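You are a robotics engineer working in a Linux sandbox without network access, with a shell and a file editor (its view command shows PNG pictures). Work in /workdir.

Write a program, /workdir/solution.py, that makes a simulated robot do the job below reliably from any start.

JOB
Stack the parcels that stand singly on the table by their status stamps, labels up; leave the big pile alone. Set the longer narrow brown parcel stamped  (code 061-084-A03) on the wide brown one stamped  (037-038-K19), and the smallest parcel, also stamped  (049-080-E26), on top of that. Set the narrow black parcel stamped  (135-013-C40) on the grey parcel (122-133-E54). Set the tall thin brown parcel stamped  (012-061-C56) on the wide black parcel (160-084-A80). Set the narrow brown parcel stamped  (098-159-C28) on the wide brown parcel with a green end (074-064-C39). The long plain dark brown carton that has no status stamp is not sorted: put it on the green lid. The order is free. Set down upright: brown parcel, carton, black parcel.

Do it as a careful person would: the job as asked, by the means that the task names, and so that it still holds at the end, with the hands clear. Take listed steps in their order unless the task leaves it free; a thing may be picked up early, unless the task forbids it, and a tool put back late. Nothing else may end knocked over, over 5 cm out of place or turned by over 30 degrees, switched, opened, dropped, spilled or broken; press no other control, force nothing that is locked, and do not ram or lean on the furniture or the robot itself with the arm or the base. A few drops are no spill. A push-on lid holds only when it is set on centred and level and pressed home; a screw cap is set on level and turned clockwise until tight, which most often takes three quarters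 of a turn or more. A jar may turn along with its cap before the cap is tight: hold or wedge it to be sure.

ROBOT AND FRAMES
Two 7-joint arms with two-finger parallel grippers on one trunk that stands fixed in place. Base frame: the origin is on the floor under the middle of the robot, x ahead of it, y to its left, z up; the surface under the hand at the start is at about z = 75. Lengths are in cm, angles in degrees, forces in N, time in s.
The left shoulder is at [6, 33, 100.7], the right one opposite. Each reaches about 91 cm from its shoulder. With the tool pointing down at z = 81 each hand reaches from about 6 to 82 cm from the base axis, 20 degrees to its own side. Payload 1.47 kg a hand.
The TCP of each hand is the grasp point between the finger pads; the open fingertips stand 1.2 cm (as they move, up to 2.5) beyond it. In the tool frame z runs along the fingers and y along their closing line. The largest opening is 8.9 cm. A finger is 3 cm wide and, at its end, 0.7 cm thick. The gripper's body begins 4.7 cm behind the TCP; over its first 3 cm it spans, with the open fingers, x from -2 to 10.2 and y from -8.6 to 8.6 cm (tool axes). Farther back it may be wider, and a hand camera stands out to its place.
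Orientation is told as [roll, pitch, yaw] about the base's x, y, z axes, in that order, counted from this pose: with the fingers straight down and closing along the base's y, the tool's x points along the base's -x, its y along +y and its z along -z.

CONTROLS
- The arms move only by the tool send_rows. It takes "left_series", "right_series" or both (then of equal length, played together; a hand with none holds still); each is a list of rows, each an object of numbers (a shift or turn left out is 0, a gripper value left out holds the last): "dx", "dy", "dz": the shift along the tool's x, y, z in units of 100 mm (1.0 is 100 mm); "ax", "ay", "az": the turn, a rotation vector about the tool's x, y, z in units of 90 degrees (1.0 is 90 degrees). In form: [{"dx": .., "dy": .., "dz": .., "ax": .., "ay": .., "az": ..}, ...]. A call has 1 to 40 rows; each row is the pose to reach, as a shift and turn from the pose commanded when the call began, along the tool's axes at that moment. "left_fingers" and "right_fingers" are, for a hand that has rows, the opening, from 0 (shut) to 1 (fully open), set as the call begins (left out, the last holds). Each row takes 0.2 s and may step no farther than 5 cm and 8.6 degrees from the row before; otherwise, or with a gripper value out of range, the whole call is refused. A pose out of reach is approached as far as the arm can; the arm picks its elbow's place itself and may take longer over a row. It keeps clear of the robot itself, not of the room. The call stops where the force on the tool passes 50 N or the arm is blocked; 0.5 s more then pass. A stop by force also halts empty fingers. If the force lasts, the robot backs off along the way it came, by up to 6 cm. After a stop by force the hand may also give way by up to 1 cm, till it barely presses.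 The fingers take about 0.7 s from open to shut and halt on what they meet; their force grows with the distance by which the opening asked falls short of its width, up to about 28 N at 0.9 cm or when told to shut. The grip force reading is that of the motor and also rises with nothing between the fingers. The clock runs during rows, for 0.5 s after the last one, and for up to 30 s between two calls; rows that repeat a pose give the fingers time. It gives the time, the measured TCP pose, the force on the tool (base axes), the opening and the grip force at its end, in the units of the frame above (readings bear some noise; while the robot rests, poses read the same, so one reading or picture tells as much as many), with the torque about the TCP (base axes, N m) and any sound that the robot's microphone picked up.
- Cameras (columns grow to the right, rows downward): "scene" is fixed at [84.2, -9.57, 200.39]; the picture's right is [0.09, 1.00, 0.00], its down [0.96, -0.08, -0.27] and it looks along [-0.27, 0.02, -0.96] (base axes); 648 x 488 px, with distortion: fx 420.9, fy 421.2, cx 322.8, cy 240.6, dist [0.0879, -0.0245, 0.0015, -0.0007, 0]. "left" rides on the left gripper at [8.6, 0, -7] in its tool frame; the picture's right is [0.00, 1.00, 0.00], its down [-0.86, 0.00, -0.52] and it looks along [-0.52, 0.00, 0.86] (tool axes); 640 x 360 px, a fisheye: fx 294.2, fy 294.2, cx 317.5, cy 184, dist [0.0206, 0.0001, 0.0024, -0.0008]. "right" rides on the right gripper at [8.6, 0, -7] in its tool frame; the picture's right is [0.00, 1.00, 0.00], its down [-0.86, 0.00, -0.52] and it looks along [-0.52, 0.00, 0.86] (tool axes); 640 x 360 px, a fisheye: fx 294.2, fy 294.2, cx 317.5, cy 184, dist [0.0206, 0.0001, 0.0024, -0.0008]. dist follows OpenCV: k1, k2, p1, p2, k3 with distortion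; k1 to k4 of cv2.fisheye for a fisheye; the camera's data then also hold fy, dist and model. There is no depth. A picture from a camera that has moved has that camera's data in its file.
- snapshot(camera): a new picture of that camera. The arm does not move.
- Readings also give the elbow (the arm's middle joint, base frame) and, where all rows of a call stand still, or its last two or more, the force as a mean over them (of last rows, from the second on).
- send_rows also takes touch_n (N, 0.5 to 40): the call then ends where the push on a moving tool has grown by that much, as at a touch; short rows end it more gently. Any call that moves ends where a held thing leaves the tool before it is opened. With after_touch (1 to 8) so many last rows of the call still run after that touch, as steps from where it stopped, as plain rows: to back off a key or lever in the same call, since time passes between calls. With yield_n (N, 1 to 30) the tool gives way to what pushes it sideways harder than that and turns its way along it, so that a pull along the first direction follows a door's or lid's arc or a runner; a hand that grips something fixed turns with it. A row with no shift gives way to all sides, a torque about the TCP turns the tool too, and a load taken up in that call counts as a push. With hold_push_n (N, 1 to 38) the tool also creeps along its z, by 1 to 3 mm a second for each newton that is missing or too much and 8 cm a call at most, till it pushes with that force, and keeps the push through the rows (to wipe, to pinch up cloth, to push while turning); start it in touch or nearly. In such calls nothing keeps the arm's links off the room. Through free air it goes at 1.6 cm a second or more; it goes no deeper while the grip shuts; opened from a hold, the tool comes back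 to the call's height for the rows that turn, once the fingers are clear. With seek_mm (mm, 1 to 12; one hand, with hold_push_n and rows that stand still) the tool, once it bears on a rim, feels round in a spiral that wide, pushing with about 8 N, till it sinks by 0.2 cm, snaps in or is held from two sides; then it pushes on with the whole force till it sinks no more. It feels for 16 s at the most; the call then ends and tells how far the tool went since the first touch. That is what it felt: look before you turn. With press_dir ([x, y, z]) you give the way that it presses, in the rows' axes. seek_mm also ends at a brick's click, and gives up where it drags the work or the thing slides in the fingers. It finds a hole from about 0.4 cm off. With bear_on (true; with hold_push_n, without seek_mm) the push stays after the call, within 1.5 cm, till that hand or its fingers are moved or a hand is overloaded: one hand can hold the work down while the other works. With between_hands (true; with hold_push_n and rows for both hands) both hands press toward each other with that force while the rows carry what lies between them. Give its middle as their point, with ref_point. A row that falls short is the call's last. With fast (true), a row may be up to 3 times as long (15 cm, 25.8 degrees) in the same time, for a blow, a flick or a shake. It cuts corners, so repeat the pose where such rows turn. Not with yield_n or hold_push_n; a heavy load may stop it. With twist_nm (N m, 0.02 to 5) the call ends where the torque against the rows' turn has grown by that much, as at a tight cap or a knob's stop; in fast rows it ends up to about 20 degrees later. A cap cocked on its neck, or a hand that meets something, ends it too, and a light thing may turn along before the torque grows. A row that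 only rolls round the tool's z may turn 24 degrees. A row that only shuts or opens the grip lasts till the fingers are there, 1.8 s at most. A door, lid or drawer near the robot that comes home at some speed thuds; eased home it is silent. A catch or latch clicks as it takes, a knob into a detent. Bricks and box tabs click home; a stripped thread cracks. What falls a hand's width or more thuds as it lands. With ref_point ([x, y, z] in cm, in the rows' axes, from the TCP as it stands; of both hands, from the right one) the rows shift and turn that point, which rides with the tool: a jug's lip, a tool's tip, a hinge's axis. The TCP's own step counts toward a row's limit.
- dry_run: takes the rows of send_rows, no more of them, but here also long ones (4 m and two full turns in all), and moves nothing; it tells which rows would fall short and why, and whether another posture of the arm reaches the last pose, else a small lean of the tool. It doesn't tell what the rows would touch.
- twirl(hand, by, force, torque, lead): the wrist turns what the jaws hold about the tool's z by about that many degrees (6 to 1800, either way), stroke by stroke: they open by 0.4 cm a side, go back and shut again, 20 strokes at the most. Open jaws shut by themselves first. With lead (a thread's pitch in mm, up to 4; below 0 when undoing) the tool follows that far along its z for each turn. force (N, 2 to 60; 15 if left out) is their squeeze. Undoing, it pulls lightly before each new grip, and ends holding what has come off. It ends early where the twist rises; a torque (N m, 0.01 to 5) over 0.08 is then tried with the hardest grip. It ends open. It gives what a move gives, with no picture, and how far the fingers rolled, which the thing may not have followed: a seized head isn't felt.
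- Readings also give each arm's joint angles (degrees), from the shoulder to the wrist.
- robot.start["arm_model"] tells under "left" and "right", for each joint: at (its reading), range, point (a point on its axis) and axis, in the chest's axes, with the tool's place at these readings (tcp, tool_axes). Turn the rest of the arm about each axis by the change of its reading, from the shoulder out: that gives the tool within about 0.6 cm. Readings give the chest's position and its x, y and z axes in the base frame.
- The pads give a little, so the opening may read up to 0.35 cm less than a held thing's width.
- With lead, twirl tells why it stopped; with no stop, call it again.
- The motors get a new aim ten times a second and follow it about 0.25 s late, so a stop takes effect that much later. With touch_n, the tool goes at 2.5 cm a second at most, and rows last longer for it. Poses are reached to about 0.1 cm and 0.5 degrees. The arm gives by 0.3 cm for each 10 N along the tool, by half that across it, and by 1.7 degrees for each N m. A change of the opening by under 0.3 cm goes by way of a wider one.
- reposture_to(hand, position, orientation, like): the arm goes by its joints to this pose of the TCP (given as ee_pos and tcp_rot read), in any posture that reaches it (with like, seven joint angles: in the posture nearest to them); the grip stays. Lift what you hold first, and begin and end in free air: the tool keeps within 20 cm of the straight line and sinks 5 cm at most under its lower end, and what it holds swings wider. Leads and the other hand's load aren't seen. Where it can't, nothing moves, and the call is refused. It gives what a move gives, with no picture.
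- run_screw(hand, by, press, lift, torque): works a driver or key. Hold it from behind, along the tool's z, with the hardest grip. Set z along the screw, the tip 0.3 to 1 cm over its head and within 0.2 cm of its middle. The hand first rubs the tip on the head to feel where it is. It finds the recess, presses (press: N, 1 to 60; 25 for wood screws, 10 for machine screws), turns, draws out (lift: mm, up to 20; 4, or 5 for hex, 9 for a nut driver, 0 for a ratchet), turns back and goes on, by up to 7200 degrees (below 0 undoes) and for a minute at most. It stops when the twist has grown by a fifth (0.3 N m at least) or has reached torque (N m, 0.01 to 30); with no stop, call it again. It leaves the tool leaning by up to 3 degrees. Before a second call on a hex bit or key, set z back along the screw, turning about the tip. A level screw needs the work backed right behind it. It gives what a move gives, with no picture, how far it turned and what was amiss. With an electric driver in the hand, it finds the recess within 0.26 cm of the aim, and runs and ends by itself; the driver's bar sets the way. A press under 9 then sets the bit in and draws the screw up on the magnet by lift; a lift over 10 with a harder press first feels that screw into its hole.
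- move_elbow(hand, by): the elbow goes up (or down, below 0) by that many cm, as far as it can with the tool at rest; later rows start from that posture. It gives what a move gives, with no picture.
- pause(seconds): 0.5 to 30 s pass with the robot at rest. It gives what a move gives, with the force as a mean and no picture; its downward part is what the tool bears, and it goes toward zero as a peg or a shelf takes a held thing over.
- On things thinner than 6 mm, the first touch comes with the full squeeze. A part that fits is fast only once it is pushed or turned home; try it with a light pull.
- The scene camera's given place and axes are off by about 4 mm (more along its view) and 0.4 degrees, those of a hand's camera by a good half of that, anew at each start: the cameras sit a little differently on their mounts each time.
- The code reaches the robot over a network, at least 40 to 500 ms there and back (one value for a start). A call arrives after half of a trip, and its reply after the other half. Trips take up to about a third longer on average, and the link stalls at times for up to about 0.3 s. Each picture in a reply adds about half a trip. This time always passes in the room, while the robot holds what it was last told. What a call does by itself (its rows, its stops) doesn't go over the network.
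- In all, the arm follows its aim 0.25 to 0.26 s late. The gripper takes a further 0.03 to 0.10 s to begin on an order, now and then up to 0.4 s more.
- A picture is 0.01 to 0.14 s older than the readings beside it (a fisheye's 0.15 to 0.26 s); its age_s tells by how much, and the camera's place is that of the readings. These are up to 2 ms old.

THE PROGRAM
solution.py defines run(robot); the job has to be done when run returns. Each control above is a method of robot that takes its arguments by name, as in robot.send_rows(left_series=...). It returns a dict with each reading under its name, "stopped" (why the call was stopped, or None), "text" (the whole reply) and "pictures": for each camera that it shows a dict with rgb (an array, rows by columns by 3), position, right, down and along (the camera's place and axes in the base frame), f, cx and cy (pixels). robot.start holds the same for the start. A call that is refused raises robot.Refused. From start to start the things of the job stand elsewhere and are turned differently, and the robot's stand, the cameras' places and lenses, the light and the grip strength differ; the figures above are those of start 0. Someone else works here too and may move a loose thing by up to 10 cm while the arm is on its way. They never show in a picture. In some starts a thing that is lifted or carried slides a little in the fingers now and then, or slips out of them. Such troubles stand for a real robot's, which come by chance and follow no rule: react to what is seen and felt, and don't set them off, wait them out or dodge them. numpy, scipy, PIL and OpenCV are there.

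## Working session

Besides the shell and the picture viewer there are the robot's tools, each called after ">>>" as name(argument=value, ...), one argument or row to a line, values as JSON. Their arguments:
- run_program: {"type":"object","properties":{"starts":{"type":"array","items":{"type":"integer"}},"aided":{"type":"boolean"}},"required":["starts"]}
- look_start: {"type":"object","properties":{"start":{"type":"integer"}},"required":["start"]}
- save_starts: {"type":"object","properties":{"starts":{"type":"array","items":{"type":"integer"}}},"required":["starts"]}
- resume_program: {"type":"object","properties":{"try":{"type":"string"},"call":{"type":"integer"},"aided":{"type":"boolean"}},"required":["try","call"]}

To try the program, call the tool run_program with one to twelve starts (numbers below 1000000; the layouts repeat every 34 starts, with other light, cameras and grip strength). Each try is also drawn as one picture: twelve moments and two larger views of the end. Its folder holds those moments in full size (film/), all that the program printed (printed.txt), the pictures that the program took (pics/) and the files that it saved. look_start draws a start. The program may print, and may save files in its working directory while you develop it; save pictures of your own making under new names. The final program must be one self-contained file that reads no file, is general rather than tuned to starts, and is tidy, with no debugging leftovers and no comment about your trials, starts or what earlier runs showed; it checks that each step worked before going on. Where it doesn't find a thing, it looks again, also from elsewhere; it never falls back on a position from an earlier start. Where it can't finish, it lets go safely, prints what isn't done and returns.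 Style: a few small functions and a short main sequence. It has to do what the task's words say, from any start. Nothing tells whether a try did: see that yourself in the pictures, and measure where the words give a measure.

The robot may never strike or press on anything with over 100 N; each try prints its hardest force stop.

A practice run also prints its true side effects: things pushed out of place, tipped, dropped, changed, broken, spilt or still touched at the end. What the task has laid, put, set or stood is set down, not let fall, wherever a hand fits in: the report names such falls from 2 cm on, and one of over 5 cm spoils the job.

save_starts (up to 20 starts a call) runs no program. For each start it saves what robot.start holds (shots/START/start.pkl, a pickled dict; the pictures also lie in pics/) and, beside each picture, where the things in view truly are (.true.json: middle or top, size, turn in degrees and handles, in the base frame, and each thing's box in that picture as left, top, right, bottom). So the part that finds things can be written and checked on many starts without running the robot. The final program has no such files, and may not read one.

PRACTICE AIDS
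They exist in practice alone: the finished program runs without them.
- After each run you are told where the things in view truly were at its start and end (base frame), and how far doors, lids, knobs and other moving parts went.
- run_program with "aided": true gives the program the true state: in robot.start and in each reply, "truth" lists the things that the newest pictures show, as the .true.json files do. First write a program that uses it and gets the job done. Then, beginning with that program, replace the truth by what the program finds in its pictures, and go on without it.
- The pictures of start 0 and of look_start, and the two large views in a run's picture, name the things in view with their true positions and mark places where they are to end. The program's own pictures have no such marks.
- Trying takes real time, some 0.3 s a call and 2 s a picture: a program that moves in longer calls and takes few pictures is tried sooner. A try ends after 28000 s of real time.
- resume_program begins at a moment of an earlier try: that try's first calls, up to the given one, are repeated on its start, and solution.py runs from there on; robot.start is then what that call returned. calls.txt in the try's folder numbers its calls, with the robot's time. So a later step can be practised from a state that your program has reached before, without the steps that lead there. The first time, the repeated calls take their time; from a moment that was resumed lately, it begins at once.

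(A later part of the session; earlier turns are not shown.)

```bash
cd /workdir && sed -n 1,480p solution.py
```

```text
"""Stacks the single parcels by their labels and puts the plain carton on the green lid.

The things are found by fitting drawings of their tops (for the carton: its outline) to the pictures.
One thing at a time is gripped from above, carried low and set down by touch; a new look at the table
then tells whether that worked and what is left to do. Lengths are in cm, poses are 4 x 4 matrices.
"""
import functools
import itertools
from collections import namedtuple

import cv2
import numpy as np
from scipy.optimize import minimize
from scipy.spatial.transform import Rotation

# ---- The things (parcels go by the ends of their codes) and their geometry ----

GOES_ON = {'A03': 'K19', 'E26': 'A03', 'carton': 'lid', 'C28': 'C39', 'C40': 'E54', 'C56': 'A80'}
SIZE = {name: np.array(size, float) for name, size in {
    'A03': (15, 7.2, 7.5), 'E26': (13, 6.8, 8), 'K19': (16.5, 10.6, 8),
    'C28': (14.5, 7.2, 7.5), 'C39': (16, 11, 8.9),
    'C40': (15, 7.4, 9), 'E54': (15, 11, 9.7),
    'C56': (15, 7, 14.5), 'A80': (18.5, 11, 10),
    'carton': (17, 7, 7.5), 'lid': (35.2, 27.2, 1.7)}.items()}
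TABLE = 75.0
X, Y, Z = np.eye(3)
ENDS = np.eye(4), np.diag([-1., -1, 1, 1])  # a box as it is, and turned end for end


def spin(axis, degrees):
    return cv2.Rodrigues(np.radians(degrees) * axis)[0]


def frame(position, rotation=np.eye(3)):
    pose = np.eye(4)
    pose[:3, :3], pose[:3, 3] = rotation, position
    return pose


def apply(pose, points):
    return points @ pose[:3, :3].T + pose[:3, 3]


def raised(pose, by):
    return frame(by * Z) @ pose


def bearing(vector):
    return np.degrees(np.arctan2(vector[1], vector[0]))


def wrap(degrees, period=360):
    return (degrees + period / 2) % period - period / 2


def upright(name, x, y, yaw, floor=TABLE):
    return frame([x, y, floor + SIZE[name][2] / 2], spin(Z, yaw))


def top_of(name, pose):
    return pose[2, 3] + SIZE[name][2] / 2


def floor_of(name, pose):
    return pose[2, 3] - SIZE[name][2] / 2


def apart(one, other):
    """The distance and the angle between two poses."""
    step = np.linalg.inv(one) @ other
    return np.linalg.norm(step[:3, 3]), np.degrees(np.arccos(np.clip((np.trace(step) - 2) / 2, -1, 1)))


def shifted(one, other):
    """About how far a parcel's ends move between two poses."""
    far, angle = apart(one, other)
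    return np.hypot(far, angle / 8)


def distance(points, name, pose):
    """Signed distance from each point to the thing's box."""
    beyond = abs((points - pose[:3, 3]) @ pose[:3, :3]) - SIZE[name] / 2
    return np.linalg.norm(np.maximum(beyond, 0), axis=-1) + np.minimum(beyond.max(-1), 0)


def rests_on(name, pose, base, base_pose, share):
    """Whether a thing stands on the base, with its middle within that share of the base's top."""
    offset = (pose - base_pose)[:3, 3] @ base_pose[:3, :2]
    return abs(floor_of(name, pose) - top_of(base, base_pose)) < .5 and all(abs(offset) < share * SIZE[base][:2] / 2)


def without(things, *names):
    return {name: pose for name, pose in things.items() if name not in names}


def cheapest(options):
    """The options (cost, ...) that are possible, in the order of their cost."""
    return sorted((option for option in options if option[0] < np.inf), key=lambda option: option[0])


# ---- What the things look like ----

WHITE, INK, BLUE, RED = (235, 235, 235), (40, 40, 40), (168, 170, 205), (215, 130, 135)
OLIVE, BROWN, TAN, BLACK, GREY = (107, 93, 56), (120, 102, 70), (145, 125, 90), (33, 30, 30), (163, 158, 145)
# Each parcel's top: code, colour, whether the label has a black tag, the stamp's number of signs,
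# the label's (x, y, angle, length, width) and the stamp's (x, y, angle).
TOPS = {'A03': ('061-084-A03', OLIVE, True, 2, (1.93, -.05, 182.2, 9.69, 6.09), (-1.37, -.19, 176)),
        'K19': ('037-038-K19', TAN, True, 2, (-1.13, .29, 188.9, 11.28, 7.67), (-5.16, -.18, 156)),
        'E26': ('049-080-E26', BROWN, False, 2, (.88, -.02, 2.3, 8.99, 5.66), (3.6, -.19, -10)),
        'C40': ('135-013-C40', BLACK, True, 3, (-.13, -.02, 1.5, 9.89, 6.22), (4.38, .11, 5)),
        'E54': ('122-133-E54', GREY, True, 3, (-.03, .18, 8.7, 11.19, 7.62), (4.53, .72, -15)),
        'C56': ('012-061-C56', BROWN, True, 3, (-1.46, -.06, 2.4, 9.31, 5.82), (2.99, -.05, 14)),
        'A80': ('160-084-A80', BLACK, False, 3, (1.4, .06, 10.2, 11.27, 7.7), (4.67, .54, 2)),
        'C28': ('098-159-C28', BROWN, False, 3, (.33, .06, -1.6, 9.69, 6.06), (2.66, .42, -12)),
        'C39': ('074-064-C39', TAN, True, 3, (-.96, .34, 172.1, 11.18, 7.57), (-4.63, -2.68, 162))}
DOTS = 20


def write(page, text, box, colour, weight):
    (width, height), _ = cv2.getTextSize(text, 0, 1, weight)
    letters = cv2.putText(np.zeros((height + 4, width, 3), np.uint8), text, (0, height), 0, 1, (255,) * 3, weight)
    left, top, right, bottom = box
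    field = page[top:bottom, left:right]
    field += cv2.resize(letters, field.shape[1::-1], interpolation=cv2.INTER_AREA) / 255 * (colour - field)


def draw_label(code, tagged):
    page = np.full((200, 124, 3), WHITE, np.float32)
    page[22:44, 12:112] = page[111:139, 90:117] = 138
    page[47:53, 40:85] = 180
    page[82:102, 28:116] = page[146:162, 8:100] = 212
    cv2.circle(page, (14, 89), 6, INK, -1)
    if tagged:
        page[111:139, 8:58] = INK
        write(page, code[:3], (13, 116, 53, 136), WHITE, 5)
    else:
        page[:12, :54] = 145, 175, 220
    write(page, 'STANDARD', (5, 3, 46, 11), INK, 3)
    write(page, '0.20 kg', (84, 3, 120, 11), INK, 3)
    write(page, code, (13, 58, 111, 74), INK, 4)
    return page


def draw_stamp(signs):
    page = cv2.rectangle(np.full((44, 92, 3), WHITE, np.float32), (3, 3), (88, 40), RED, 2)
    for middle in {2: (29, 63), 3: (22, 46, 70)}[signs]:
        page[9:35, middle - 13 + signs:middle + 13 - signs] = BLUE
    return page


def paste(top, page, x, y, angle, length, width):
    turn = spin(Z, -90 - angle)[:2, :2] * DOTS * [width / page.shape[1], length / page.shape[0]]
    shift = (np.array(top.shape[1::-1]) - 1) / 2 + [DOTS * x, -DOTS * y] - turn @ (np.array(page.shape[1::-1]) - 1) / 2
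    cv2.warpAffine(page, np.c_[turn, shift], top.shape[1::-1], top, borderMode=cv2.BORDER_TRANSPARENT)


@functools.cache
def drawing(name):
    """A thing's top from above, DOTS to the cm."""
    shape = (*np.rint(DOTS * SIZE[name][1::-1]).astype(int), 3)
    if name == 'lid':
        top = np.full(shape, (55, 78, 70), np.float32)
        top[72:-72, 72:-72] = 170, 225, 175
        return top
    code, colour, tagged, signs, label, stamp = TOPS[name]
    top = np.full(shape, colour, np.float32)
    paste(top, draw_label(code, tagged), *label)
    paste(top, draw_stamp(signs), *stamp, 2.15, 4.55)
    return top


# ---- Finding things in pictures ----

def pixels(picture, points):
    """The columns and rows at which the picture shows points of the room."""
    x, y, z = ((points - picture['position']) @ picture[axis] for axis in ('right', 'down', 'along'))
    k = picture['dist']
    if picture['model'] == 'fisheye':
        out = np.hypot(x, y) + 1e-9
        angle = np.arctan2(out, z)
        scale = angle * np.polyval([*k[3::-1], 1], angle ** 2) / out
        u, v = x * scale, y * scale
    else:
        x, y = x / z, y / z
        square = x * x + y * y
        scale = np.polyval([k[4], k[1], k[0], 1], square) + 2 * (k[2] * y + k[3] * x)
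        u, v = x * scale + k[3] * square, y * scale + k[2] * square
    return np.float32(picture['f'] * u + picture['cx']), np.float32(picture['fy'] * v + picture['cy'])


def grain(picture, point):
    """How many cm one pixel spans at this point."""
    return np.linalg.norm(point - picture['position']) / picture['f']


def shows(picture, points):
    """Which points lie in the picture and, in a hand's camera, off its dark rim and its fingers."""
    u, v = pixels(picture, points)
    height, width = picture['rgb'].shape[:2]
    inside = (u > 2) & (v > 2) & (u < width - 3) & (v < height - 3)
    if picture['model'] != 'fisheye':
        return inside
    aside, below = abs(u - picture['cx']) / picture['f'], (v - picture['cy']) / picture['f']
    return inside & (np.hypot(aside, below) < 1.05) & ((aside < .33) | (below < .13))


def sample(picture, image, points):
    return cv2.remap(image, *pixels(picture, points), cv2.INTER_LINEAR, borderMode=cv2.BORDER_REPLICATE)


def grid(length, width, height, step):
    """Points of a level rectangle, laid out as a picture from above."""
    xs, ys = ((np.arange(count) - (count - 1) / 2) * step for count in (int(length / step), int(width / step)))
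    return np.stack(np.broadcast_arrays(xs, -ys[:, None], height), -1)


def soften(image, sigma):
    return cv2.GaussianBlur(np.float32(image), (0, 0), sigma)


def pattern(name, step, blur):
    """Points on a thing's top and the colours that they should show."""
    length, width, height = SIZE[name]
    points = grid(length - .4, width - .2, height / 2, step)
    spots = np.float32((points[..., :2] * [1, -1] + [length / 2, width / 2]) * DOTS - .5)
    return points, cv2.remap(soften(drawing(name), blur * DOTS), spots, None, cv2.INTER_LINEAR)


def detail(patch):
    """Fine changes of brightness and, weighted more, of hue."""
    return cv2.transform(patch - soften(patch, 3.5), np.float32([[1, 1, 1], [3, -3, 0], [-1.5, -1.5, 3]]) / 3)


def nudged(pose, change):
    """The pose shifted by x, y and turned about the upright; a turn of 1 is 10 degrees."""
    return frame(pose[:3, 3] + [*change[:2], 0], spin(Z, 10 * change[2]) @ pose[:3, :3])


def relit(seen, wanted, paper, sigma):
    """A patch with the light's colour and the shadows taken out, judged by its white paper."""
    seen = seen * (wanted[paper].mean(0) / (seen[paper].mean(0) + 1))
    return seen * ((soften(wanted[..., 1] * paper, sigma) + 2) / (soften(seen[..., 1] * paper, sigma) + 2))[..., None]


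def descend(misfit, tick):
    """The change of x, y and turn that makes the misfit least."""
    change = np.zeros(3)
    for _ in range(8):
        now = misfit(change)
        slopes = [(misfit(change + step) - now) / tick for step in tick * np.eye(3)]
        step = np.linalg.lstsq(np.transpose(slopes), now, rcond=None)[0]
        change -= step / max(1, np.linalg.norm(step) / .7)
    return change


def fit_top(picture, name, pose):
    """Fits the drawing of a thing's top to the picture; gives (likeness, pose)."""
    span, scale = grain(picture, pose[:3, 3]), 3 if name == 'lid' else 1
    for blur in (.7 * scale, max(.3, .7 * span) * scale):
        points, wanted = pattern(name, 1.2 * blur, np.hypot(blur, .6 * span))
        image, bright = soften(picture['rgb'], blur / span), wanted[..., 1] > 175
        inside = shows(picture, apply(pose, points))
        near = inside & (soften(bright, .5 * scale / blur) > .1)
        if inside[bright].mean() < .6:
            return 0, pose

        def excess(change):
            seen = sample(picture, image, apply(nudged(pose, change), points))
            return relit(seen, wanted, bright & inside, scale / blur) - wanted

        change = descend(lambda change: np.tanh(detail(excess(change))[near] / 30).ravel(), blur / 4)
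        error, pose = excess(change), nudged(pose, change)
    marks = np.corrcoef(detail(wanted + error)[near].ravel(), detail(wanted)[near].ravel())[0, 1]
    colours = np.mean(1 / (1 + (error[inside] ** 2).mean(-1) / 30 ** 2))
    return (marks + colours) / 2, pose


def edges(patch):
    """The direction of each edge in a patch, whatever its strength."""
    slope = np.dstack(np.gradient(np.log(patch[..., 1] + 30)))
    return slope / np.hypot(np.linalg.norm(slope, axis=-1, keepdims=True), .03)


def distinct(ranked, count):
    """The first few poses that differ from those before them."""
    poses = []
    for pose in ranked:
        differs = (np.linalg.norm((pose - other)[:3, 3]) > 3 or pose[:3, 0] @ other[:3, 0] < .8 for other in poses)
        if len(poses) < count and all(differs):
            poses.append(pose)
    return poses


def search_top(picture, name, middle, reach, floor):
    """Upright poses within reach of the middle at which the picture's edges run like those of the thing's top."""
    step = .5
    wanted, count = edges(pattern(name, step, .8 * step)[1]), int(reach / step)
    image = soften(picture['rgb'], .6 * step / grain(picture, [*middle, floor]))
    area = grid(*(np.array(wanted.shape[1::-1]) + 2 * count + .5) * step, SIZE[name][2] / 2, step)
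    shifts, peaks = grid(*[(2 * count + 1.5) * step] * 2, 0, step), []
    for yaw in range(0, 360, 10):
        pose = upright(name, *middle, yaw, floor)
        points = apply(pose, area)
        seen = edges(sample(picture, image, points)) * shows(picture, points)[..., None]
        match = cv2.matchTemplate(seen, wanted, cv2.TM_CCORR) / (wanted ** 2).sum()
        peak = (match > .35) & (match == cv2.dilate(match, np.ones((9, 9)))) & (np.linalg.norm(shifts, axis=-1) < reach)
        peaks += [(-value, pose @ frame(shift)) for value, shift in zip(match[peak], shifts[peak])]
    return distinct([pose for _, pose in cheapest(peaks)], 2 + int(reach / 10))


def tints(picture, blur):
    """How far each pixel's brightness and hue are from the carton's, with the table's wood as the measure."""
    tint = cv2.transform(np.log(soften(picture['rgb'], blur) + 4), np.float32([[1 / 3] * 3, [1, 0, -1], [1, -1, 0]]))
    wood = tint[(tint > [3.5, .55, .08]).all(-1)]
    return np.float32((tint - (np.median(wood, 0) if len(wood) else 0) + [.5, .47, .11]) / [.5, .14, .06])


@functools.cache
def ribs(name):
    """Points along the twelve edges of a thing's box, and the normals of the two faces that meet at each."""
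    half = SIZE[name] / 2
    return np.array([(half * (one + other + share * along), one, other)
                     for along, first, second in ((X, Y, Z), (Y, Z, X), (Z, X, Y))
                     for one in (first, -first) for other in (second, -second)
                     for share in np.linspace(-.7, .7, int(1.2 * half @ along))]).transpose(1, 0, 2)


def plain(tint):
    """How like the carton's plain brown a tint is, from 0 to 1."""
    return np.exp(-(tint ** 2 / [6, 1.5, 1.5]).sum(-1))


def cover(name):
    """Points spread over a thing's top."""
    length, width, height = SIZE[name]
    return grid(length, width, height / 2, 1.7).reshape(-1, 3)


def outline_likeness(picture, tint, name, turn, middles, margin):
    """For each middle, how well the box's outline parts carton colour from other colours."""
    points, one, other = ribs(name)
    rays = ((picture['position'] - middles) @ turn)[:, None] - points
    facing, facing_other = (rays * one).sum(-1, keepdims=True), (rays * other).sum(-1, keepdims=True)
    outward = margin * (abs(facing_other) * one + abs(facing) * other) / np.hypot(facing, facing_other)
    inner, outer, top = (middles[:, None] + spots @ turn.T
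                         for spots in (points - outward, points + outward, cover(name)[None]))
    rim = (facing * facing_other < 0)[..., 0]
    step = ((sample(picture, tint, inner) - sample(picture, tint, outer)) ** 2).sum(-1)
    parting = np.where(shows(picture, outer), step / (step + 1), .6)
    return np.sqrt(plain(sample(picture, tint, top)).mean(1)) * (rim * parting).sum(1) / rim.sum(1)


def fit_outline(picture, name, pose):
    """Fits the box's outline to the picture; gives (likeness, pose)."""
    span = grain(picture, pose[:3, 3])
    for margin in (.9, max(.25, 1.5 * span)):
        tint = tints(picture, .7 * margin / span)

        def unlike(change):
            moved = nudged(pose, change)
            return -outline_likeness(picture, tint, name, moved[:3, :3], moved[None, :3, 3], margin)[0]

        best = minimize(unlike, np.zeros(3), method='Nelder-Mead',
                        options=dict(initial_simplex=margin * np.eye(4, 3) - margin / 4, xatol=.02, fatol=1e-3))
        pose = nudged(pose, best.x)
    return -best.fun * (shows(picture, apply(pose, cover(name))).mean() > .65), pose


def search_outline(picture, name, middle, reach, floor):
    """Upright poses within reach of the middle at which the picture shows the carton's colour and outline."""
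    centre = upright(name, *middle, 0, floor)[:3, 3]
    tint, shifts = tints(picture, .7 / grain(picture, centre)), grid(2 * reach, 2 * reach, 0, 1)
    tops = centre + shifts + SIZE[name] * Z / 2
    likely = soften(plain(sample(picture, tint, tops)) * shows(picture, tops), 2) > .3
    middles, peaks = centre + shifts[likely & (np.linalg.norm(shifts, axis=-1) < reach)], []
    for yaw in range(0, 180 if len(middles) else 0, 10):
        match = outline_likeness(picture, tint, name, spin(Z, yaw), middles, 1)
        peaks += [(-match[k], frame(middles[k], spin(Z, yaw))) for k in np.argsort(-match)[:20]]
    return distinct([pose for _, pose in cheapest(peaks)], 2 + int(reach / 20))


# ---- Keeping track of the table ----

CLEAR = .8  # the likeness of a top that is in full view and well fitted


def faces(picture, name, pose):
    """Whether the camera looks down steeply enough on the thing's top to tell its place."""
    top = pose[:3, 3] + SIZE[name] * Z / 2
    return shows(picture, top) and (picture['position'] - top)[2] > .35 * np.linalg.norm(picture['position'] - top)


def fit(picture, name, pose):
    return (fit_outline if name == 'carton' else fit_top)(picture, name, pose)


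def places(picture, things):
    """Where to search for a lost thing, as (middle, reach, floor): the table in view and the tops that may be covered."""
    far = (TABLE - picture['position'][2]) / picture['along'][2]
    yield (picture['position'] + far * picture['along'])[:2], min(far, 70), TABLE
    for name, pose in things.items():
        if faces(picture, name, pose) and (name == 'lid' or fit(picture, name, pose)[0] < CLEAR):
            yield pose[:2, 3], SIZE[name][0] / 2, top_of(name, pose)


def sightings(picture, name, things):
    """Where the picture shows a thing, as (likeness, pose); a new place has to match better than the last one."""
    search, enough = (search_outline, .5) if name == 'carton' else (search_top, .75)
    last = things.get(name)
    if last is None:
        found, areas = [], places(picture, things)
    elif faces(picture, name, last):
        found = [fit(picture, name, last)]
        areas = [(last[:2, 3], 13, floor_of(name, last))] if found[0][0] < CLEAR else []
    else:
        return
    for likeness, pose in found + [fit(picture, name, pose) for area in areas for pose in search(picture, name, *area)]:
        if last is not None and name not in TOPS and pose[:3, 0] @ last[:3, 0] < 0:
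            pose = pose @ ENDS[1]
        if likeness > enough - .15 * (last is not None and shifted(pose, last) < 3):
            yield likeness, pose


def plausible(name, pose, things):
    """Whether a thing could stand so: on something, and not within another thing."""
    others = without(things, name).items()
    carried = floor_of(name, pose) < TABLE + .5 or any(rests_on(name, pose, *other, 1.15) for other in others)
    return carried and all(distance(pose[:3, 3], *other) > 2.5 for other in others)


class Table:
    """Where the things stand, as far as the pictures have shown."""

    def __init__(self, robot):
        self.robot, self.things, self.scene_offset = robot, {}, np.zeros(3)
        self.unsettled = set()  # things that have yet to be set down gently, wherever they stand

    def stacked(self, name, base, share):
        return {name, base} <= set(self.things) and rests_on(name, self.things[name], base, self.things[base], share)

    def done(self, name):
        base = GOES_ON.get(name)
        return base is None or name not in self.unsettled and self.stacked(name, base, .6) and self.done(base)

    def covered(self, name):
        return any(self.stacked(other, name, 1.15) for other in self.things)

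    def uncovered(self):
        return {name for name in self.things if not self.covered(name)}

    def lost(self):
        return set(SIZE) - set(self.things)

    def forget(self, *names):
        self.things = without(self.things, *names)

    def look(self, camera, names):
        """Takes a picture and notes where it shows these things, best matches first; gives the names of those seen."""
        picture, seen = dict(self.robot.snapshot(camera=camera)['pictures'][camera]), set()
        picture['position'] = picture['position'] + self.scene_offset * (camera == 'scene')
        found = [(-likeness, name, pose) for name in names for likeness, pose in sightings(picture, name, self.things)]
        for _, name, pose in cheapest(found):
            if name not in seen and not self.covered(name) and plausible(name, pose, self.things):
                self.things[name] = pose
                seen.add(name)
        return seen

    def unchanged(self, names):
        """Whether none of these things shows at a new place; the carton's outline is vague when an arm hides a part."""
        before = dict(self.things)
        seen = self.look('scene', names)
        return all(shifted(self.things[name], before[name]) < (5 if name == 'carton' else 2) for name in seen)

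    def align(self, pictures):
        """Learns how far the scene camera is off from what the hands' cameras show."""
        errors = [(pose - self.things[name])[:3, 3] for picture in pictures for name in self.things
                  for _, pose in sightings(picture, name, self.things)]
        if errors:
            self.scene_offset = np.median(errors, 0)
```

```bash
cd /workdir && sed -n 480,943p solution.py
```

```text
# ---- Choosing a hand, a grip and a seat ----

SHOULDER = {'left': np.array([6, 33, 100.7]), 'right': np.array([6, -33, 100.7])}
OTHER = {'left': 'right', 'right': 'left'}
WRIST_BACK, WRIST_ASIDE = 24.7, 7.6  # the wrist joint's place from the TCP
NEAREST, FARTHEST = 18.0, 63.9  # the wrist's range from the shoulder
CAMERA_AHEAD = np.diag([1., -1, -1])  # fingers down, the camera's side toward +x
# The open hand as balls (x, y, z, radius) in the tool's frame.
FINGERS = np.array([(x, s * 4.7, z, .5) for s in (-1, 1) for x in (-1.1, 1.1) for z in (.8, -.6, -2)]
                   + [(0, s * y, z, .9) for s in (-1, 1) for y, z in ((5.1, -3.5), (6.3, -5.2), (7.7, -6.8))])
PALM = np.array([(x, y, -5.2, .5) for x in np.linspace(-1.7, 1.7, 5) for y in np.linspace(-4.5, 4.5, 5)]
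                + [(s * x, y, z, 1.1) for s in (-1, 1) for y in (-4, 0, 4) for x, z in ((1.8, -8), (2.5, -13))]
                + [(-5.2, y, z, .6) for y in (-1.2, 1.2) for z in (-9, -11.5)]
                + [(9.2, 0, -8.5, 2.2)] + [(0, 0, z, 4.5) for z in (-19, -24, -29)])
HAND = np.vstack([FINGERS, PALM])
KNUCKLES = np.array([(x, 0, -3.8) for x in np.linspace(-1.5, 1.5, 7)])
Plan = namedtuple('Plan', 'cost name hand grip goal base')


def wrist(hand, tool):
    back = tool[:3, 3] - WRIST_BACK * tool[:3, 2]
    aside = SHOULDER[hand] - back
    aside -= tool[:3, 2] * (aside @ tool[:3, 2])
    return back + WRIST_ASIDE * aside / np.linalg.norm(aside)


def stretch(hand, tool):
    return np.linalg.norm(wrist(hand, tool) - SHOULDER[hand])


def azimuth(hand, tool):
    return bearing(tool[:3, 3] - WRIST_BACK * tool[:3, 2] - SHOULDER[hand])


def twist(hand, tool):
    """How far the camera's side of the hand is turned from the direction in which the arm reaches."""
    return wrap(bearing(tool[:3, 1]) + 90 - azimuth(hand, tool))


def arm_balls(hand, tool):
    """The hand and the forearm as balls in the room."""
    joint = wrist(hand, tool)
    arm = [(*(joint + share * (SHOULDER[hand] + 8 * Z - joint)), 6.5) for share in np.linspace(0, .7, 8)]
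    return np.vstack([np.c_[apply(tool, HAND[:, :3]), HAND[:, 3]], arm])


def room(balls, things):
    """The least gap between the balls (x, y, z, radius) and the things."""
    return min((distance(balls[:, :3], name, pose) - balls[:, 3]).min() for name, pose in things.items())


def outline(name):
    length, width, height = SIZE[name] / 2
    return np.array([(x, y, z) for x in np.linspace(-length, length, 7) for y in (-width, 0, width)
                     for z in (-height, 0, height)])


def room_around(name, pose, things):
    """The least gap between a thing at this pose and the other things."""
    points = apply(pose, outline(name))
    return room(np.c_[points, np.zeros(len(points))], without(things, name))


def effort(hand, tool, things, headroom):
    """The cost of having the tool here; infinite where it can't be."""
    spans = [stretch(hand, raised(tool, by)) for by in (0, headroom)]
    turned = abs(twist(hand, tool))
    from_other_arm = np.linalg.norm(tool[:3, 3] - WRIST_BACK * tool[:3, 2] - SHOULDER[OTHER[hand]])
    if min(spans) < NEAREST or max(spans) > FARTHEST or turned > 165 or from_other_arm < 20:
        return np.inf
    gap = room(arm_balls(hand, tool), things)
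    if gap < .2:
        return np.inf
    return (3 * max(0, 2.5 - gap) ** 2 + (turned / 130) ** 3 + .5 * max(0, max(spans) - 62)
            + .04 * max(0, 28 - min(spans)) ** 2 + .1 * max(0, 25 - from_other_arm) ** 2)


def grips(name):
    """Ways to hold a thing across its width, as (cost, the tool's pose in the thing's frame)."""
    length, _, height = SIZE[name]
    for lean, back in itertools.product((-22, -11, 0, 12, 24, 33, 40, 46, 52), (-4.5, -3, -1.5, 0, 1.5, 3, 4, 5)):
        fitting = []
        for depth in (3.4, 2.8, 2.2, 1.7, 1.3, .9, .6):
            grip = frame([-back, 0, height / 2 - depth], spin(Y, -lean) @ CAMERA_AHEAD)
            gap = (distance(apply(grip, PALM[:, :3]), name, np.eye(4)) - PALM[:, 3]).min()
            by_pads = distance(apply(grip, KNUCKLES), name, np.eye(4)).min() > 0
            if gap > .45 and by_pads and abs(back) < length / 2 - 1.8 and (not fitting or depth == 1.3):
                fitting.append(((lean / 30) ** 2 + (back / 2.2) ** 2 + (3.4 - depth) ** 2 / 4, grip))
        yield from fitting


def seats(name, hand, things):
    """Poses of a thing on its base, as (cost, pose): best in the middle, in line with it and clear of the rest."""
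    base = GOES_ON[name]
    middle, yaw = things[base][:3, 3], bearing(things[base][:3, 0])
    outward = bearing(middle - SHOULDER[hand])
    give = 3 if base == 'lid' else 1
    for heading in [yaw, yaw + 180] + [outward + by for by in range(-40, 41, 10)]:
        askew = abs(np.sin(np.radians(heading - yaw)))
        for nearer in (-2, -1, 0, 1, 2):
            x, y, _ = middle - give * nearer * spin(Z, outward) @ X
            seat = upright(name, x, y, heading, top_of(base, things[base]))
            gap = room_around(name, seat, without(things, base))
            if gap > 1 and rests_on(name, seat, base, things[base], .4):
                crooked = (askew > .01) * .3 + askew * (8 if base in GOES_ON else 2.5) / give
                yield nearer ** 2 + crooked + 3 * max(0, 2.5 - gap) ** 2, seat


def best_goal(hand, grip, goals, things, headroom):
    """The cheapest of the goals, (cost, pose) in rising order, for a thing that is held so."""
    best, chosen = np.inf, None
    for cost, goal in goals:
        if cost >= best:
            break
        cost += effort(hand, goal @ grip, things, headroom)
        if cost < best:
            best, chosen = cost, goal
    return best, chosen


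def free_spots(name, things):
    """New poses on the bare table, among the other things but clear of them."""
    area = cv2.convexHull(np.float32([pose[:2, 3] for pose in things.values()]))
    for x, y in itertools.product(range(30, 85, 5), range(-60, 61, 5)):
        if cv2.pointPolygonTest(area, (x, y), True) > 0:
            for yaw in range(0, 180, 30):
                spot = upright(name, x, y, yaw)
                new = all(shifted(spot @ end, things[name]) > 3 for end in ENDS)
                if new and room_around(name, spot, things) > 2.5:
                    yield spot


def detours(name, things, takes, sets):
    """Ways to stand a thing on a free spot, from which one of the good grips for its base can take it."""
    others, goals = without(things, name), []
    for spot in free_spots(name, things):
        onward = min(cost + effort(hand, spot @ end @ grip, others, 10) for cost, hand, grip in sets for end in ENDS)
        goals += [(onward + np.linalg.norm((spot - things[name])[:2, 3]) / 40, spot @ end) for end in ENDS]
    for to_take, hand, grip, end in takes:
        to_set, goal = best_goal(hand, grip, cheapest(goals), others, 10)
        if goal is not None:
            yield Plan(3 + to_take + to_set, name, hand, end @ grip, goal @ end, None)


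def distrust(hand, tool, tried):
    """The cost of a grip for being like those, (hand, tool), that were tried before."""
    return sum(4 / (1 + (shifted(tool, earlier) / 4) ** 2) for used, earlier in tried if used == hand)


def plans(name, things, tried):
    """The ways to move a thing, cheapest first: onto its base, or to a spot where it can be taken better."""
    others = without(things, name)
    headroom = 11 if name in GOES_ON.values() else 3
    takes, sets, found = [], [], []
    for hand in SHOULDER:
        goals = cheapest(seats(name, hand, things))
        for cost, grip in grips(name):
            to_set, goal = best_goal(hand, grip, goals, others, headroom)
            sets.append((cost + to_set, hand, grip))
            for end in ENDS:
                tool = things[name] @ end @ grip
                to_take = cost + effort(hand, tool, others, 10) + distrust(hand, tool, tried)
                takes.append((to_take, hand, grip, end))
                if goal is not None:
                    found.append(Plan(to_take + to_set, name, hand, end @ grip, goal @ end, GOES_ON[name]))
    if min((plan.cost for plan in found), default=np.inf) > 7 and cheapest(sets):
        found += detours(name, things, cheapest(takes)[:8], cheapest(sets)[:5])
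    return cheapest(found)


# ---- Moving the arms ----

DOWN = np.diag([-1., 1, -1])  # the tool's axes at zero roll, pitch and yaw
SIDE = {'left': 1, 'right': -1}
TRAVEL = 112.0  # the height at which an empty hand travels
SAG = 5.5  # the room left under a load
FINGERTIPS = 3.6  # the height of the TCP over a top that keeps the fingertips clear of it


def between(start, end, share):
    turn = Rotation.from_matrix(start[:3, :3].T @ end[:3, :3]).as_rotvec()
    return frame(start[:3, 3] + share * (end[:3, 3] - start[:3, 3]),
                 start[:3, :3] @ Rotation.from_rotvec(share * turn).as_matrix())


def as_rows(start, poses):
    """The poses as rows for the robot; their turns run on without a jump past half a turn."""
    rows, turn = [], np.zeros(3)
    for step in np.linalg.inv(start) @ poses:
        short = Rotation.from_matrix(step[:3, :3]).as_rotvec(degrees=True)
        long = short * (1 - 360 / max(np.linalg.norm(short), 1))
        turn = long if np.linalg.norm(short) > 90 and short @ turn < 0 else short
        rows.append(dict(zip(('dx', 'dy', 'dz', 'ax', 'ay', 'az'), map(float, [*step[:3, 3] / 10, *turn / 90]))))
    return rows


def paced(path, step):
    """Poses along a path, at most step cm and twice that in degrees apart, starting and ending gently."""
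    marks = np.cumsum([0] + [max(far / step, angle / (2 * step), 1e-6) for far, angle in map(apart, path, path[1:])])
    count = int(np.ceil(marks[-1])) + 2
    speeds = np.minimum(1, np.minimum(np.arange(1, count + 1), np.arange(count, 0, -1)) / 2)
    places = np.interp(np.cumsum(speeds) / speeds.sum() * marks[-1], marks, np.arange(len(path)))
    return [between(path[int(k)], path[min(int(k) + 1, len(path) - 1)], k % 1) for k in places]


class Arms:
    """Both arms, with the latest readings."""

    def __init__(self, robot):
        self.robot, self.now, self.parked = robot, robot.start, set()

    def tool(self, hand):
        turn = Rotation.from_euler('xyz', self.now[hand + '_tcp_rot'], degrees=True).as_matrix()
        return frame(self.now[hand + '_ee_pos'], turn @ DOWN)

    def gap(self, hand):
        return self.now[hand + '_finger_gap']

    def follow(self, hand, *path, step=3.5, **options):
        """Moves the tool through the poses; tells whether it came to the end without a stop."""
        poses = paced([self.tool(hand), *path], step)
        self.parked.discard(hand)
        for part in np.array_split(np.array(poses), (len(poses) + 39) // 40):
            try:
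                self.now = self.robot.send_rows(**{hand + '_series': as_rows(self.tool(hand), part)}, **options)
            except self.robot.Refused:
                return False
            if self.now['stopped'] or shifted(self.tool(hand), part[-1]) > 1:
                return False
        return True

    def reaches(self, hand, path):
        return 'fall short' not in self.robot.dry_run(**{hand + '_series': as_rows(self.tool(hand), path)})['text']

    def holds(self, hand, name):
        return -1.2 < self.gap(hand) - SIZE[name][1] < 1

    def fingers(self, hand, opening):
        self.now = self.robot.send_rows(**{hand + '_series': [{}] * 4, hand + '_fingers': opening})

    def let_go(self, hand):
        if self.gap(hand) < 8.5:
            self.fingers(hand, 1)

    def rise(self, hand):
        """Up to the travelling height, drawing in where the arm is too stretched for that."""
        tool = self.tool(hand)
        if tool[2, 3] < TRAVEL - 1:
            lifts = np.linspace(0, TRAVEL - tool[2, 3], 8)[1:]
            self.follow(hand, *[within_reach(hand, raised(tool, by)) for by in lifts], step=2.5)

    def reposture(self, hand, tool):
        """Goes to a pose by the joints, with the elbow up; tells whether it got there."""
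        like = [-SIDE[hand] * azimuth(hand, tool), -15, 0, 110, 0, 80, SIDE[hand] * twist(hand, tool)]
        self.parked.discard(hand)
        try:
            self.now = self.robot.reposture_to(
                hand=hand, position=tool[:3, 3].tolist(), like=[float(angle) for angle in like],
                orientation=Rotation.from_matrix(tool[:3, :3] @ DOWN).as_euler('xyz', degrees=True).tolist())
        except self.robot.Refused:
            return False
        return apart(self.tool(hand), tool)[0] < 1

    def swing(self, hand, tool):
        """Takes the hand to a pose high over the table, elbow up; if need be, by way of a folded arm."""
        self.rise(hand)
        halfway = folded(hand, (azimuth(hand, self.tool(hand)) + azimuth(hand, tool)) / 2)
        return self.reposture(hand, tool) or self.reposture(hand, halfway) and self.reposture(hand, tool)

    def park(self, hand):
        """Out of the way of the other arm and of the scene camera's view."""
        if hand not in self.parked and self.swing(hand, folded(hand, SIDE[hand] * 65)):
            self.parked.add(hand)
        return hand in self.parked

    def hover(self, hand, tool):
        """Parks the other arm and takes this hand high over a pose."""
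        return self.park(OTHER[hand]) and self.swing(hand, within_reach(hand, raised(tool, TRAVEL - tool[2, 3])))

    def retrace(self, hand, path):
        """Goes back along a path to its start."""
        come = np.argmin([apart(tool, self.tool(hand))[0] for tool in path])
        return self.follow(hand, *path[max(come - 1, 0)::-1], step=2.5)

    def vault(self, hand, tool):
        """Takes a load to a pose by the joints, high over everything."""
        return self.hover(hand, tool) and self.follow(hand, tool, step=2.5)

    def lower(self, hand, tool):
        """Lowers a load gently until it stands; tells whether it met anything."""
        self.follow(hand, raised(tool, -2.5), step=.2, touch_n=4)
        return bool(self.now['stopped'])


def folded(hand, heading):
    return frame(SHOULDER[hand] + spin(Z, heading) @ [27, 0, 15], spin(Z, heading) @ CAMERA_AHEAD)


def within_reach(hand, tool):
    """The pose, drawn in toward the shoulder as far as the arm needs."""
    inward = -spin(Z, azimuth(hand, tool)) @ X
    while stretch(hand, tool) > FARTHEST:
        tool = frame(.2 * inward) @ tool
    return tool


def depth(plan):
    """How far below the thing's top the grip is."""
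    return SIZE[plan.name][2] / 2 - plan.grip[2, 3]


def gaps_beside(name, pose, things):
    """For each other thing, the level distance to this one's outline, whatever their heights."""
    points = apply(pose, outline(name))
    return np.array([distance(points * [1, 1, 0] + other[2, 3] * Z, key, other).min() for key, other in things.items()])


def route(plan, start, things, bow, turning):
    """A way for the load, as (cost, tool poses): low, yet clear of all things even if the load sags in the fingers."""
    others, first, last = without(things, plan.name), start @ plan.grip, plan.goal @ plan.grip
    turn = twist(plan.hand, last) - twist(plan.hand, first) + wrap(azimuth(plan.hand, last) - azimuth(plan.hand, first))
    shares, chord = np.linspace(0, 1, 21), (plan.goal - start)[:3, 3] * [1, 1, 0]
    places = start[:3, 3] + np.outer(shares, chord) + np.outer(bow * np.sin(np.pi * shares), np.cross(Z, chord))
    angles = np.interp(shares, turning, (0, turn))
    poses = [frame(place, spin(Z, angle) @ start[:3, :3]) for place, angle in zip(places, angles)]
    gaps = np.array([gaps_beside(plan.name, pose, others) for pose in poses])
    tops = np.array([top_of(name, pose) for name, pose in others.items()])
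    floor = floor_of(plan.name, start)
    leeway = max(SAG, depth(plan) + FINGERTIPS)
    lifts = np.where(gaps < 2.5, tops, TABLE).max(1) + leeway - floor
    lifts[0] = max(lifts[0], leeway)
    for k, pose in enumerate(poses):
        while room(arm_balls(plan.hand, raised(pose, lifts[k]) @ plan.grip), others) < 1:
            lifts[k] += 1
    lifts = (lifts - 4 * np.maximum(0, abs(np.subtract.outer(range(21), range(21))) - 1)).max(1)
    tools = [raised(pose, lift) @ plan.grip for pose, lift in zip(poses, lifts)]
    spans = np.array([stretch(plan.hand, tool) for tool in tools])
    area = cv2.convexHull(np.float32([pose[:2, 3] for pose in things.values()] + [start[:2, 3]]))
    outside = np.array([max(0, -cv2.pointPolygonTest(area, place[:2], True)) for place in places])
    over_edge = ((gaps < 0) & (tops > TABLE + 3)).any(1)
    may_topple = lifts * (SIZE[plan.name][2] / SIZE[plan.name][1]) ** 2 > 47
    risks = lifts / 15 + 3 * (over_edge | may_topple) + outside ** 2 / 8
    rows = [max(far, angle / 2) for far, angle in map(apart, tools, tools[1:])]
    cost = risks[1:] @ rows + 4 * max(0, 26 - spans.min()) + 15 * max(0, spans.max() - FARTHEST)
    return cost, [within_reach(plan.hand, tool) for tool in tools]


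def carry_path(plan, start, things):
    """Tool poses from the lift to over the goal, as far as possible over bare table."""
    ways = itertools.product((0, -.15, .15, -.3, .3, -.5, .5), ((0, 1), (0, .4), (.3, .7), (.6, 1)))
    return cheapest(route(plan, start, things, *way) for way in ways)[0][1]


# ---- The job ----

ATTEMPTS = 10  # for each thing


class Setback(Exception):
    """A step did not go as planned; the hand carries nothing."""


def require(condition, trouble):
    if not condition:
        raise Setback(trouble)


def survey(arms, table):
    """Finds every uncovered thing anew: from above with the arms parked, then from the hands' cameras."""
    for hand in SIDE:
        arms.park(hand)
    seen = table.look('scene', table.uncovered() | table.lost())
    table.forget(*table.uncovered() - seen)
    if table.lost():
        table.look('scene', table.lost())
    for hand, x in itertools.product(('right', 'left'), (35, 65)):
        if table.lost() and arms.hover(hand, frame([x, 25 * SIDE[hand], TRAVEL], spin(Y, -30) @ CAMERA_AHEAD)):
            table.look(hand, table.lost())


def next_plan(table, tried):
    """A plan for the first thing that is free to be moved; notes its grip as tried."""
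    for name, base in GOES_ON.items():
        free = name in table.uncovered() and (base in table.uncovered() or table.stacked(name, base, 1.15))
        if free and table.done(base) and not table.done(name) and len(tried[name]) < ATTEMPTS:
            options = plans(name, table.things, tried[name])
            if options:
                best = options[0]
                tried[name].append((best.hand, table.things[name] @ best.grip))
                return best


def take(arms, table, plan):
    """Comes down on the thing and grips it; each of two looks on the way has to bear out the one before."""
    hand, name = plan.hand, plan.name
    tool = table.things[name] @ plan.grip
    require(arms.hover(hand, tool), 'the hand did not get over it')
    for height, tolerance in ((11, 3.5), (depth(plan) + FINGERTIPS, 1.5)):
        require(arms.follow(hand, raised(tool, height)), 'the hand was stopped over it')
        require(table.look(hand, [name]), "the hand's camera does not show it")
        aim, tool = tool, table.things[name] @ plan.grip
        require(shifted(tool, aim) < tolerance, 'it is not where it was')
        require(room(arm_balls(hand, tool), without(table.things, name)) > 0, 'there is no room for the hand')
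    arms.follow(hand, raised(tool, height), tool, step=.5, touch_n=6)
    require(apart(arms.tool(hand), tool)[0] < 1.2, 'the hand did not get down to it')
    arms.fingers(hand, 0)
    require(arms.holds(hand, name), 'the fingers did not shut on it')


def deliver(arms, table, plan, path):
    """Lifts the load, looks once more at its base on the way, and stands it there; tells whether it did."""
    hand, halt = plan.hand, max(1, sum(apart(tool, path[-1])[0] > 20 for tool in path))
    near = arms.follow(hand, path[0], step=2) and arms.follow(hand, *path[:halt], step=2.5)
    if arms.now['stopped'] or not table.unchanged({plan.base} & set(table.things)):
        return False
    over = near and arms.follow(hand, *path[halt:], step=2.5)
    if not over and not arms.now['stopped']:  # the joints have run out
        over = arms.retrace(hand, path) and arms.vault(hand, path[-1])
    return over and arms.lower(hand, plan.goal @ plan.grip)


def put_back(arms, hand, path, origin):
    """Stands the load where it came from or, failing that, on what is under it."""
    if not (arms.retrace(hand, path) or arms.vault(hand, path[0])):
        origin = raised(arms.tool(hand), (origin - arms.tool(hand))[2, 3])
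    arms.lower(hand, origin)


def carry(arms, table, plan):
    """Takes the gripped thing to its goal; if that fails, back to where it was."""
    hand, name, origin = plan.hand, plan.name, arms.tool(plan.hand)
    require(table.unchanged(table.uncovered() - {name}), 'something else has been moved')
    path = carry_path(plan, table.things[name], table.things)
    require(arms.reaches(hand, path + [plan.goal @ plan.grip]), 'the way is out of reach')
    delivered = deliver(arms, table, plan, path)
    require(arms.holds(hand, name), 'it slipped')
    if not delivered:
        put_back(arms, hand, path, origin)
        raise Setback('it had to be put back')
    table.things[name] = plan.goal
    table.unsettled.discard(name)


def run(robot):
    arms, table, tried = Arms(robot), Table(robot), {name: [] for name in GOES_ON}
    for hand in SIDE:
        arms.park(hand)
    table.look('scene', SIZE)
    table.align([robot.start['pictures'][hand] for hand in SIDE])
    survey(arms, table)
    while plan := next_plan(table, tried):
        try:
            take(arms, table, plan)
            carry(arms, table, plan)
        except Setback as trouble:
            print(f'{plan.name}: {trouble}')
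            table.forget(plan.name)
            table.unsettled.add(plan.name)
        arms.let_go(plan.hand)
        survey(arms, table)
    for name, base in GOES_ON.items():
        print(f'{name} on {base}:', 'done' if table.done(name) else 'NOT DONE')
```

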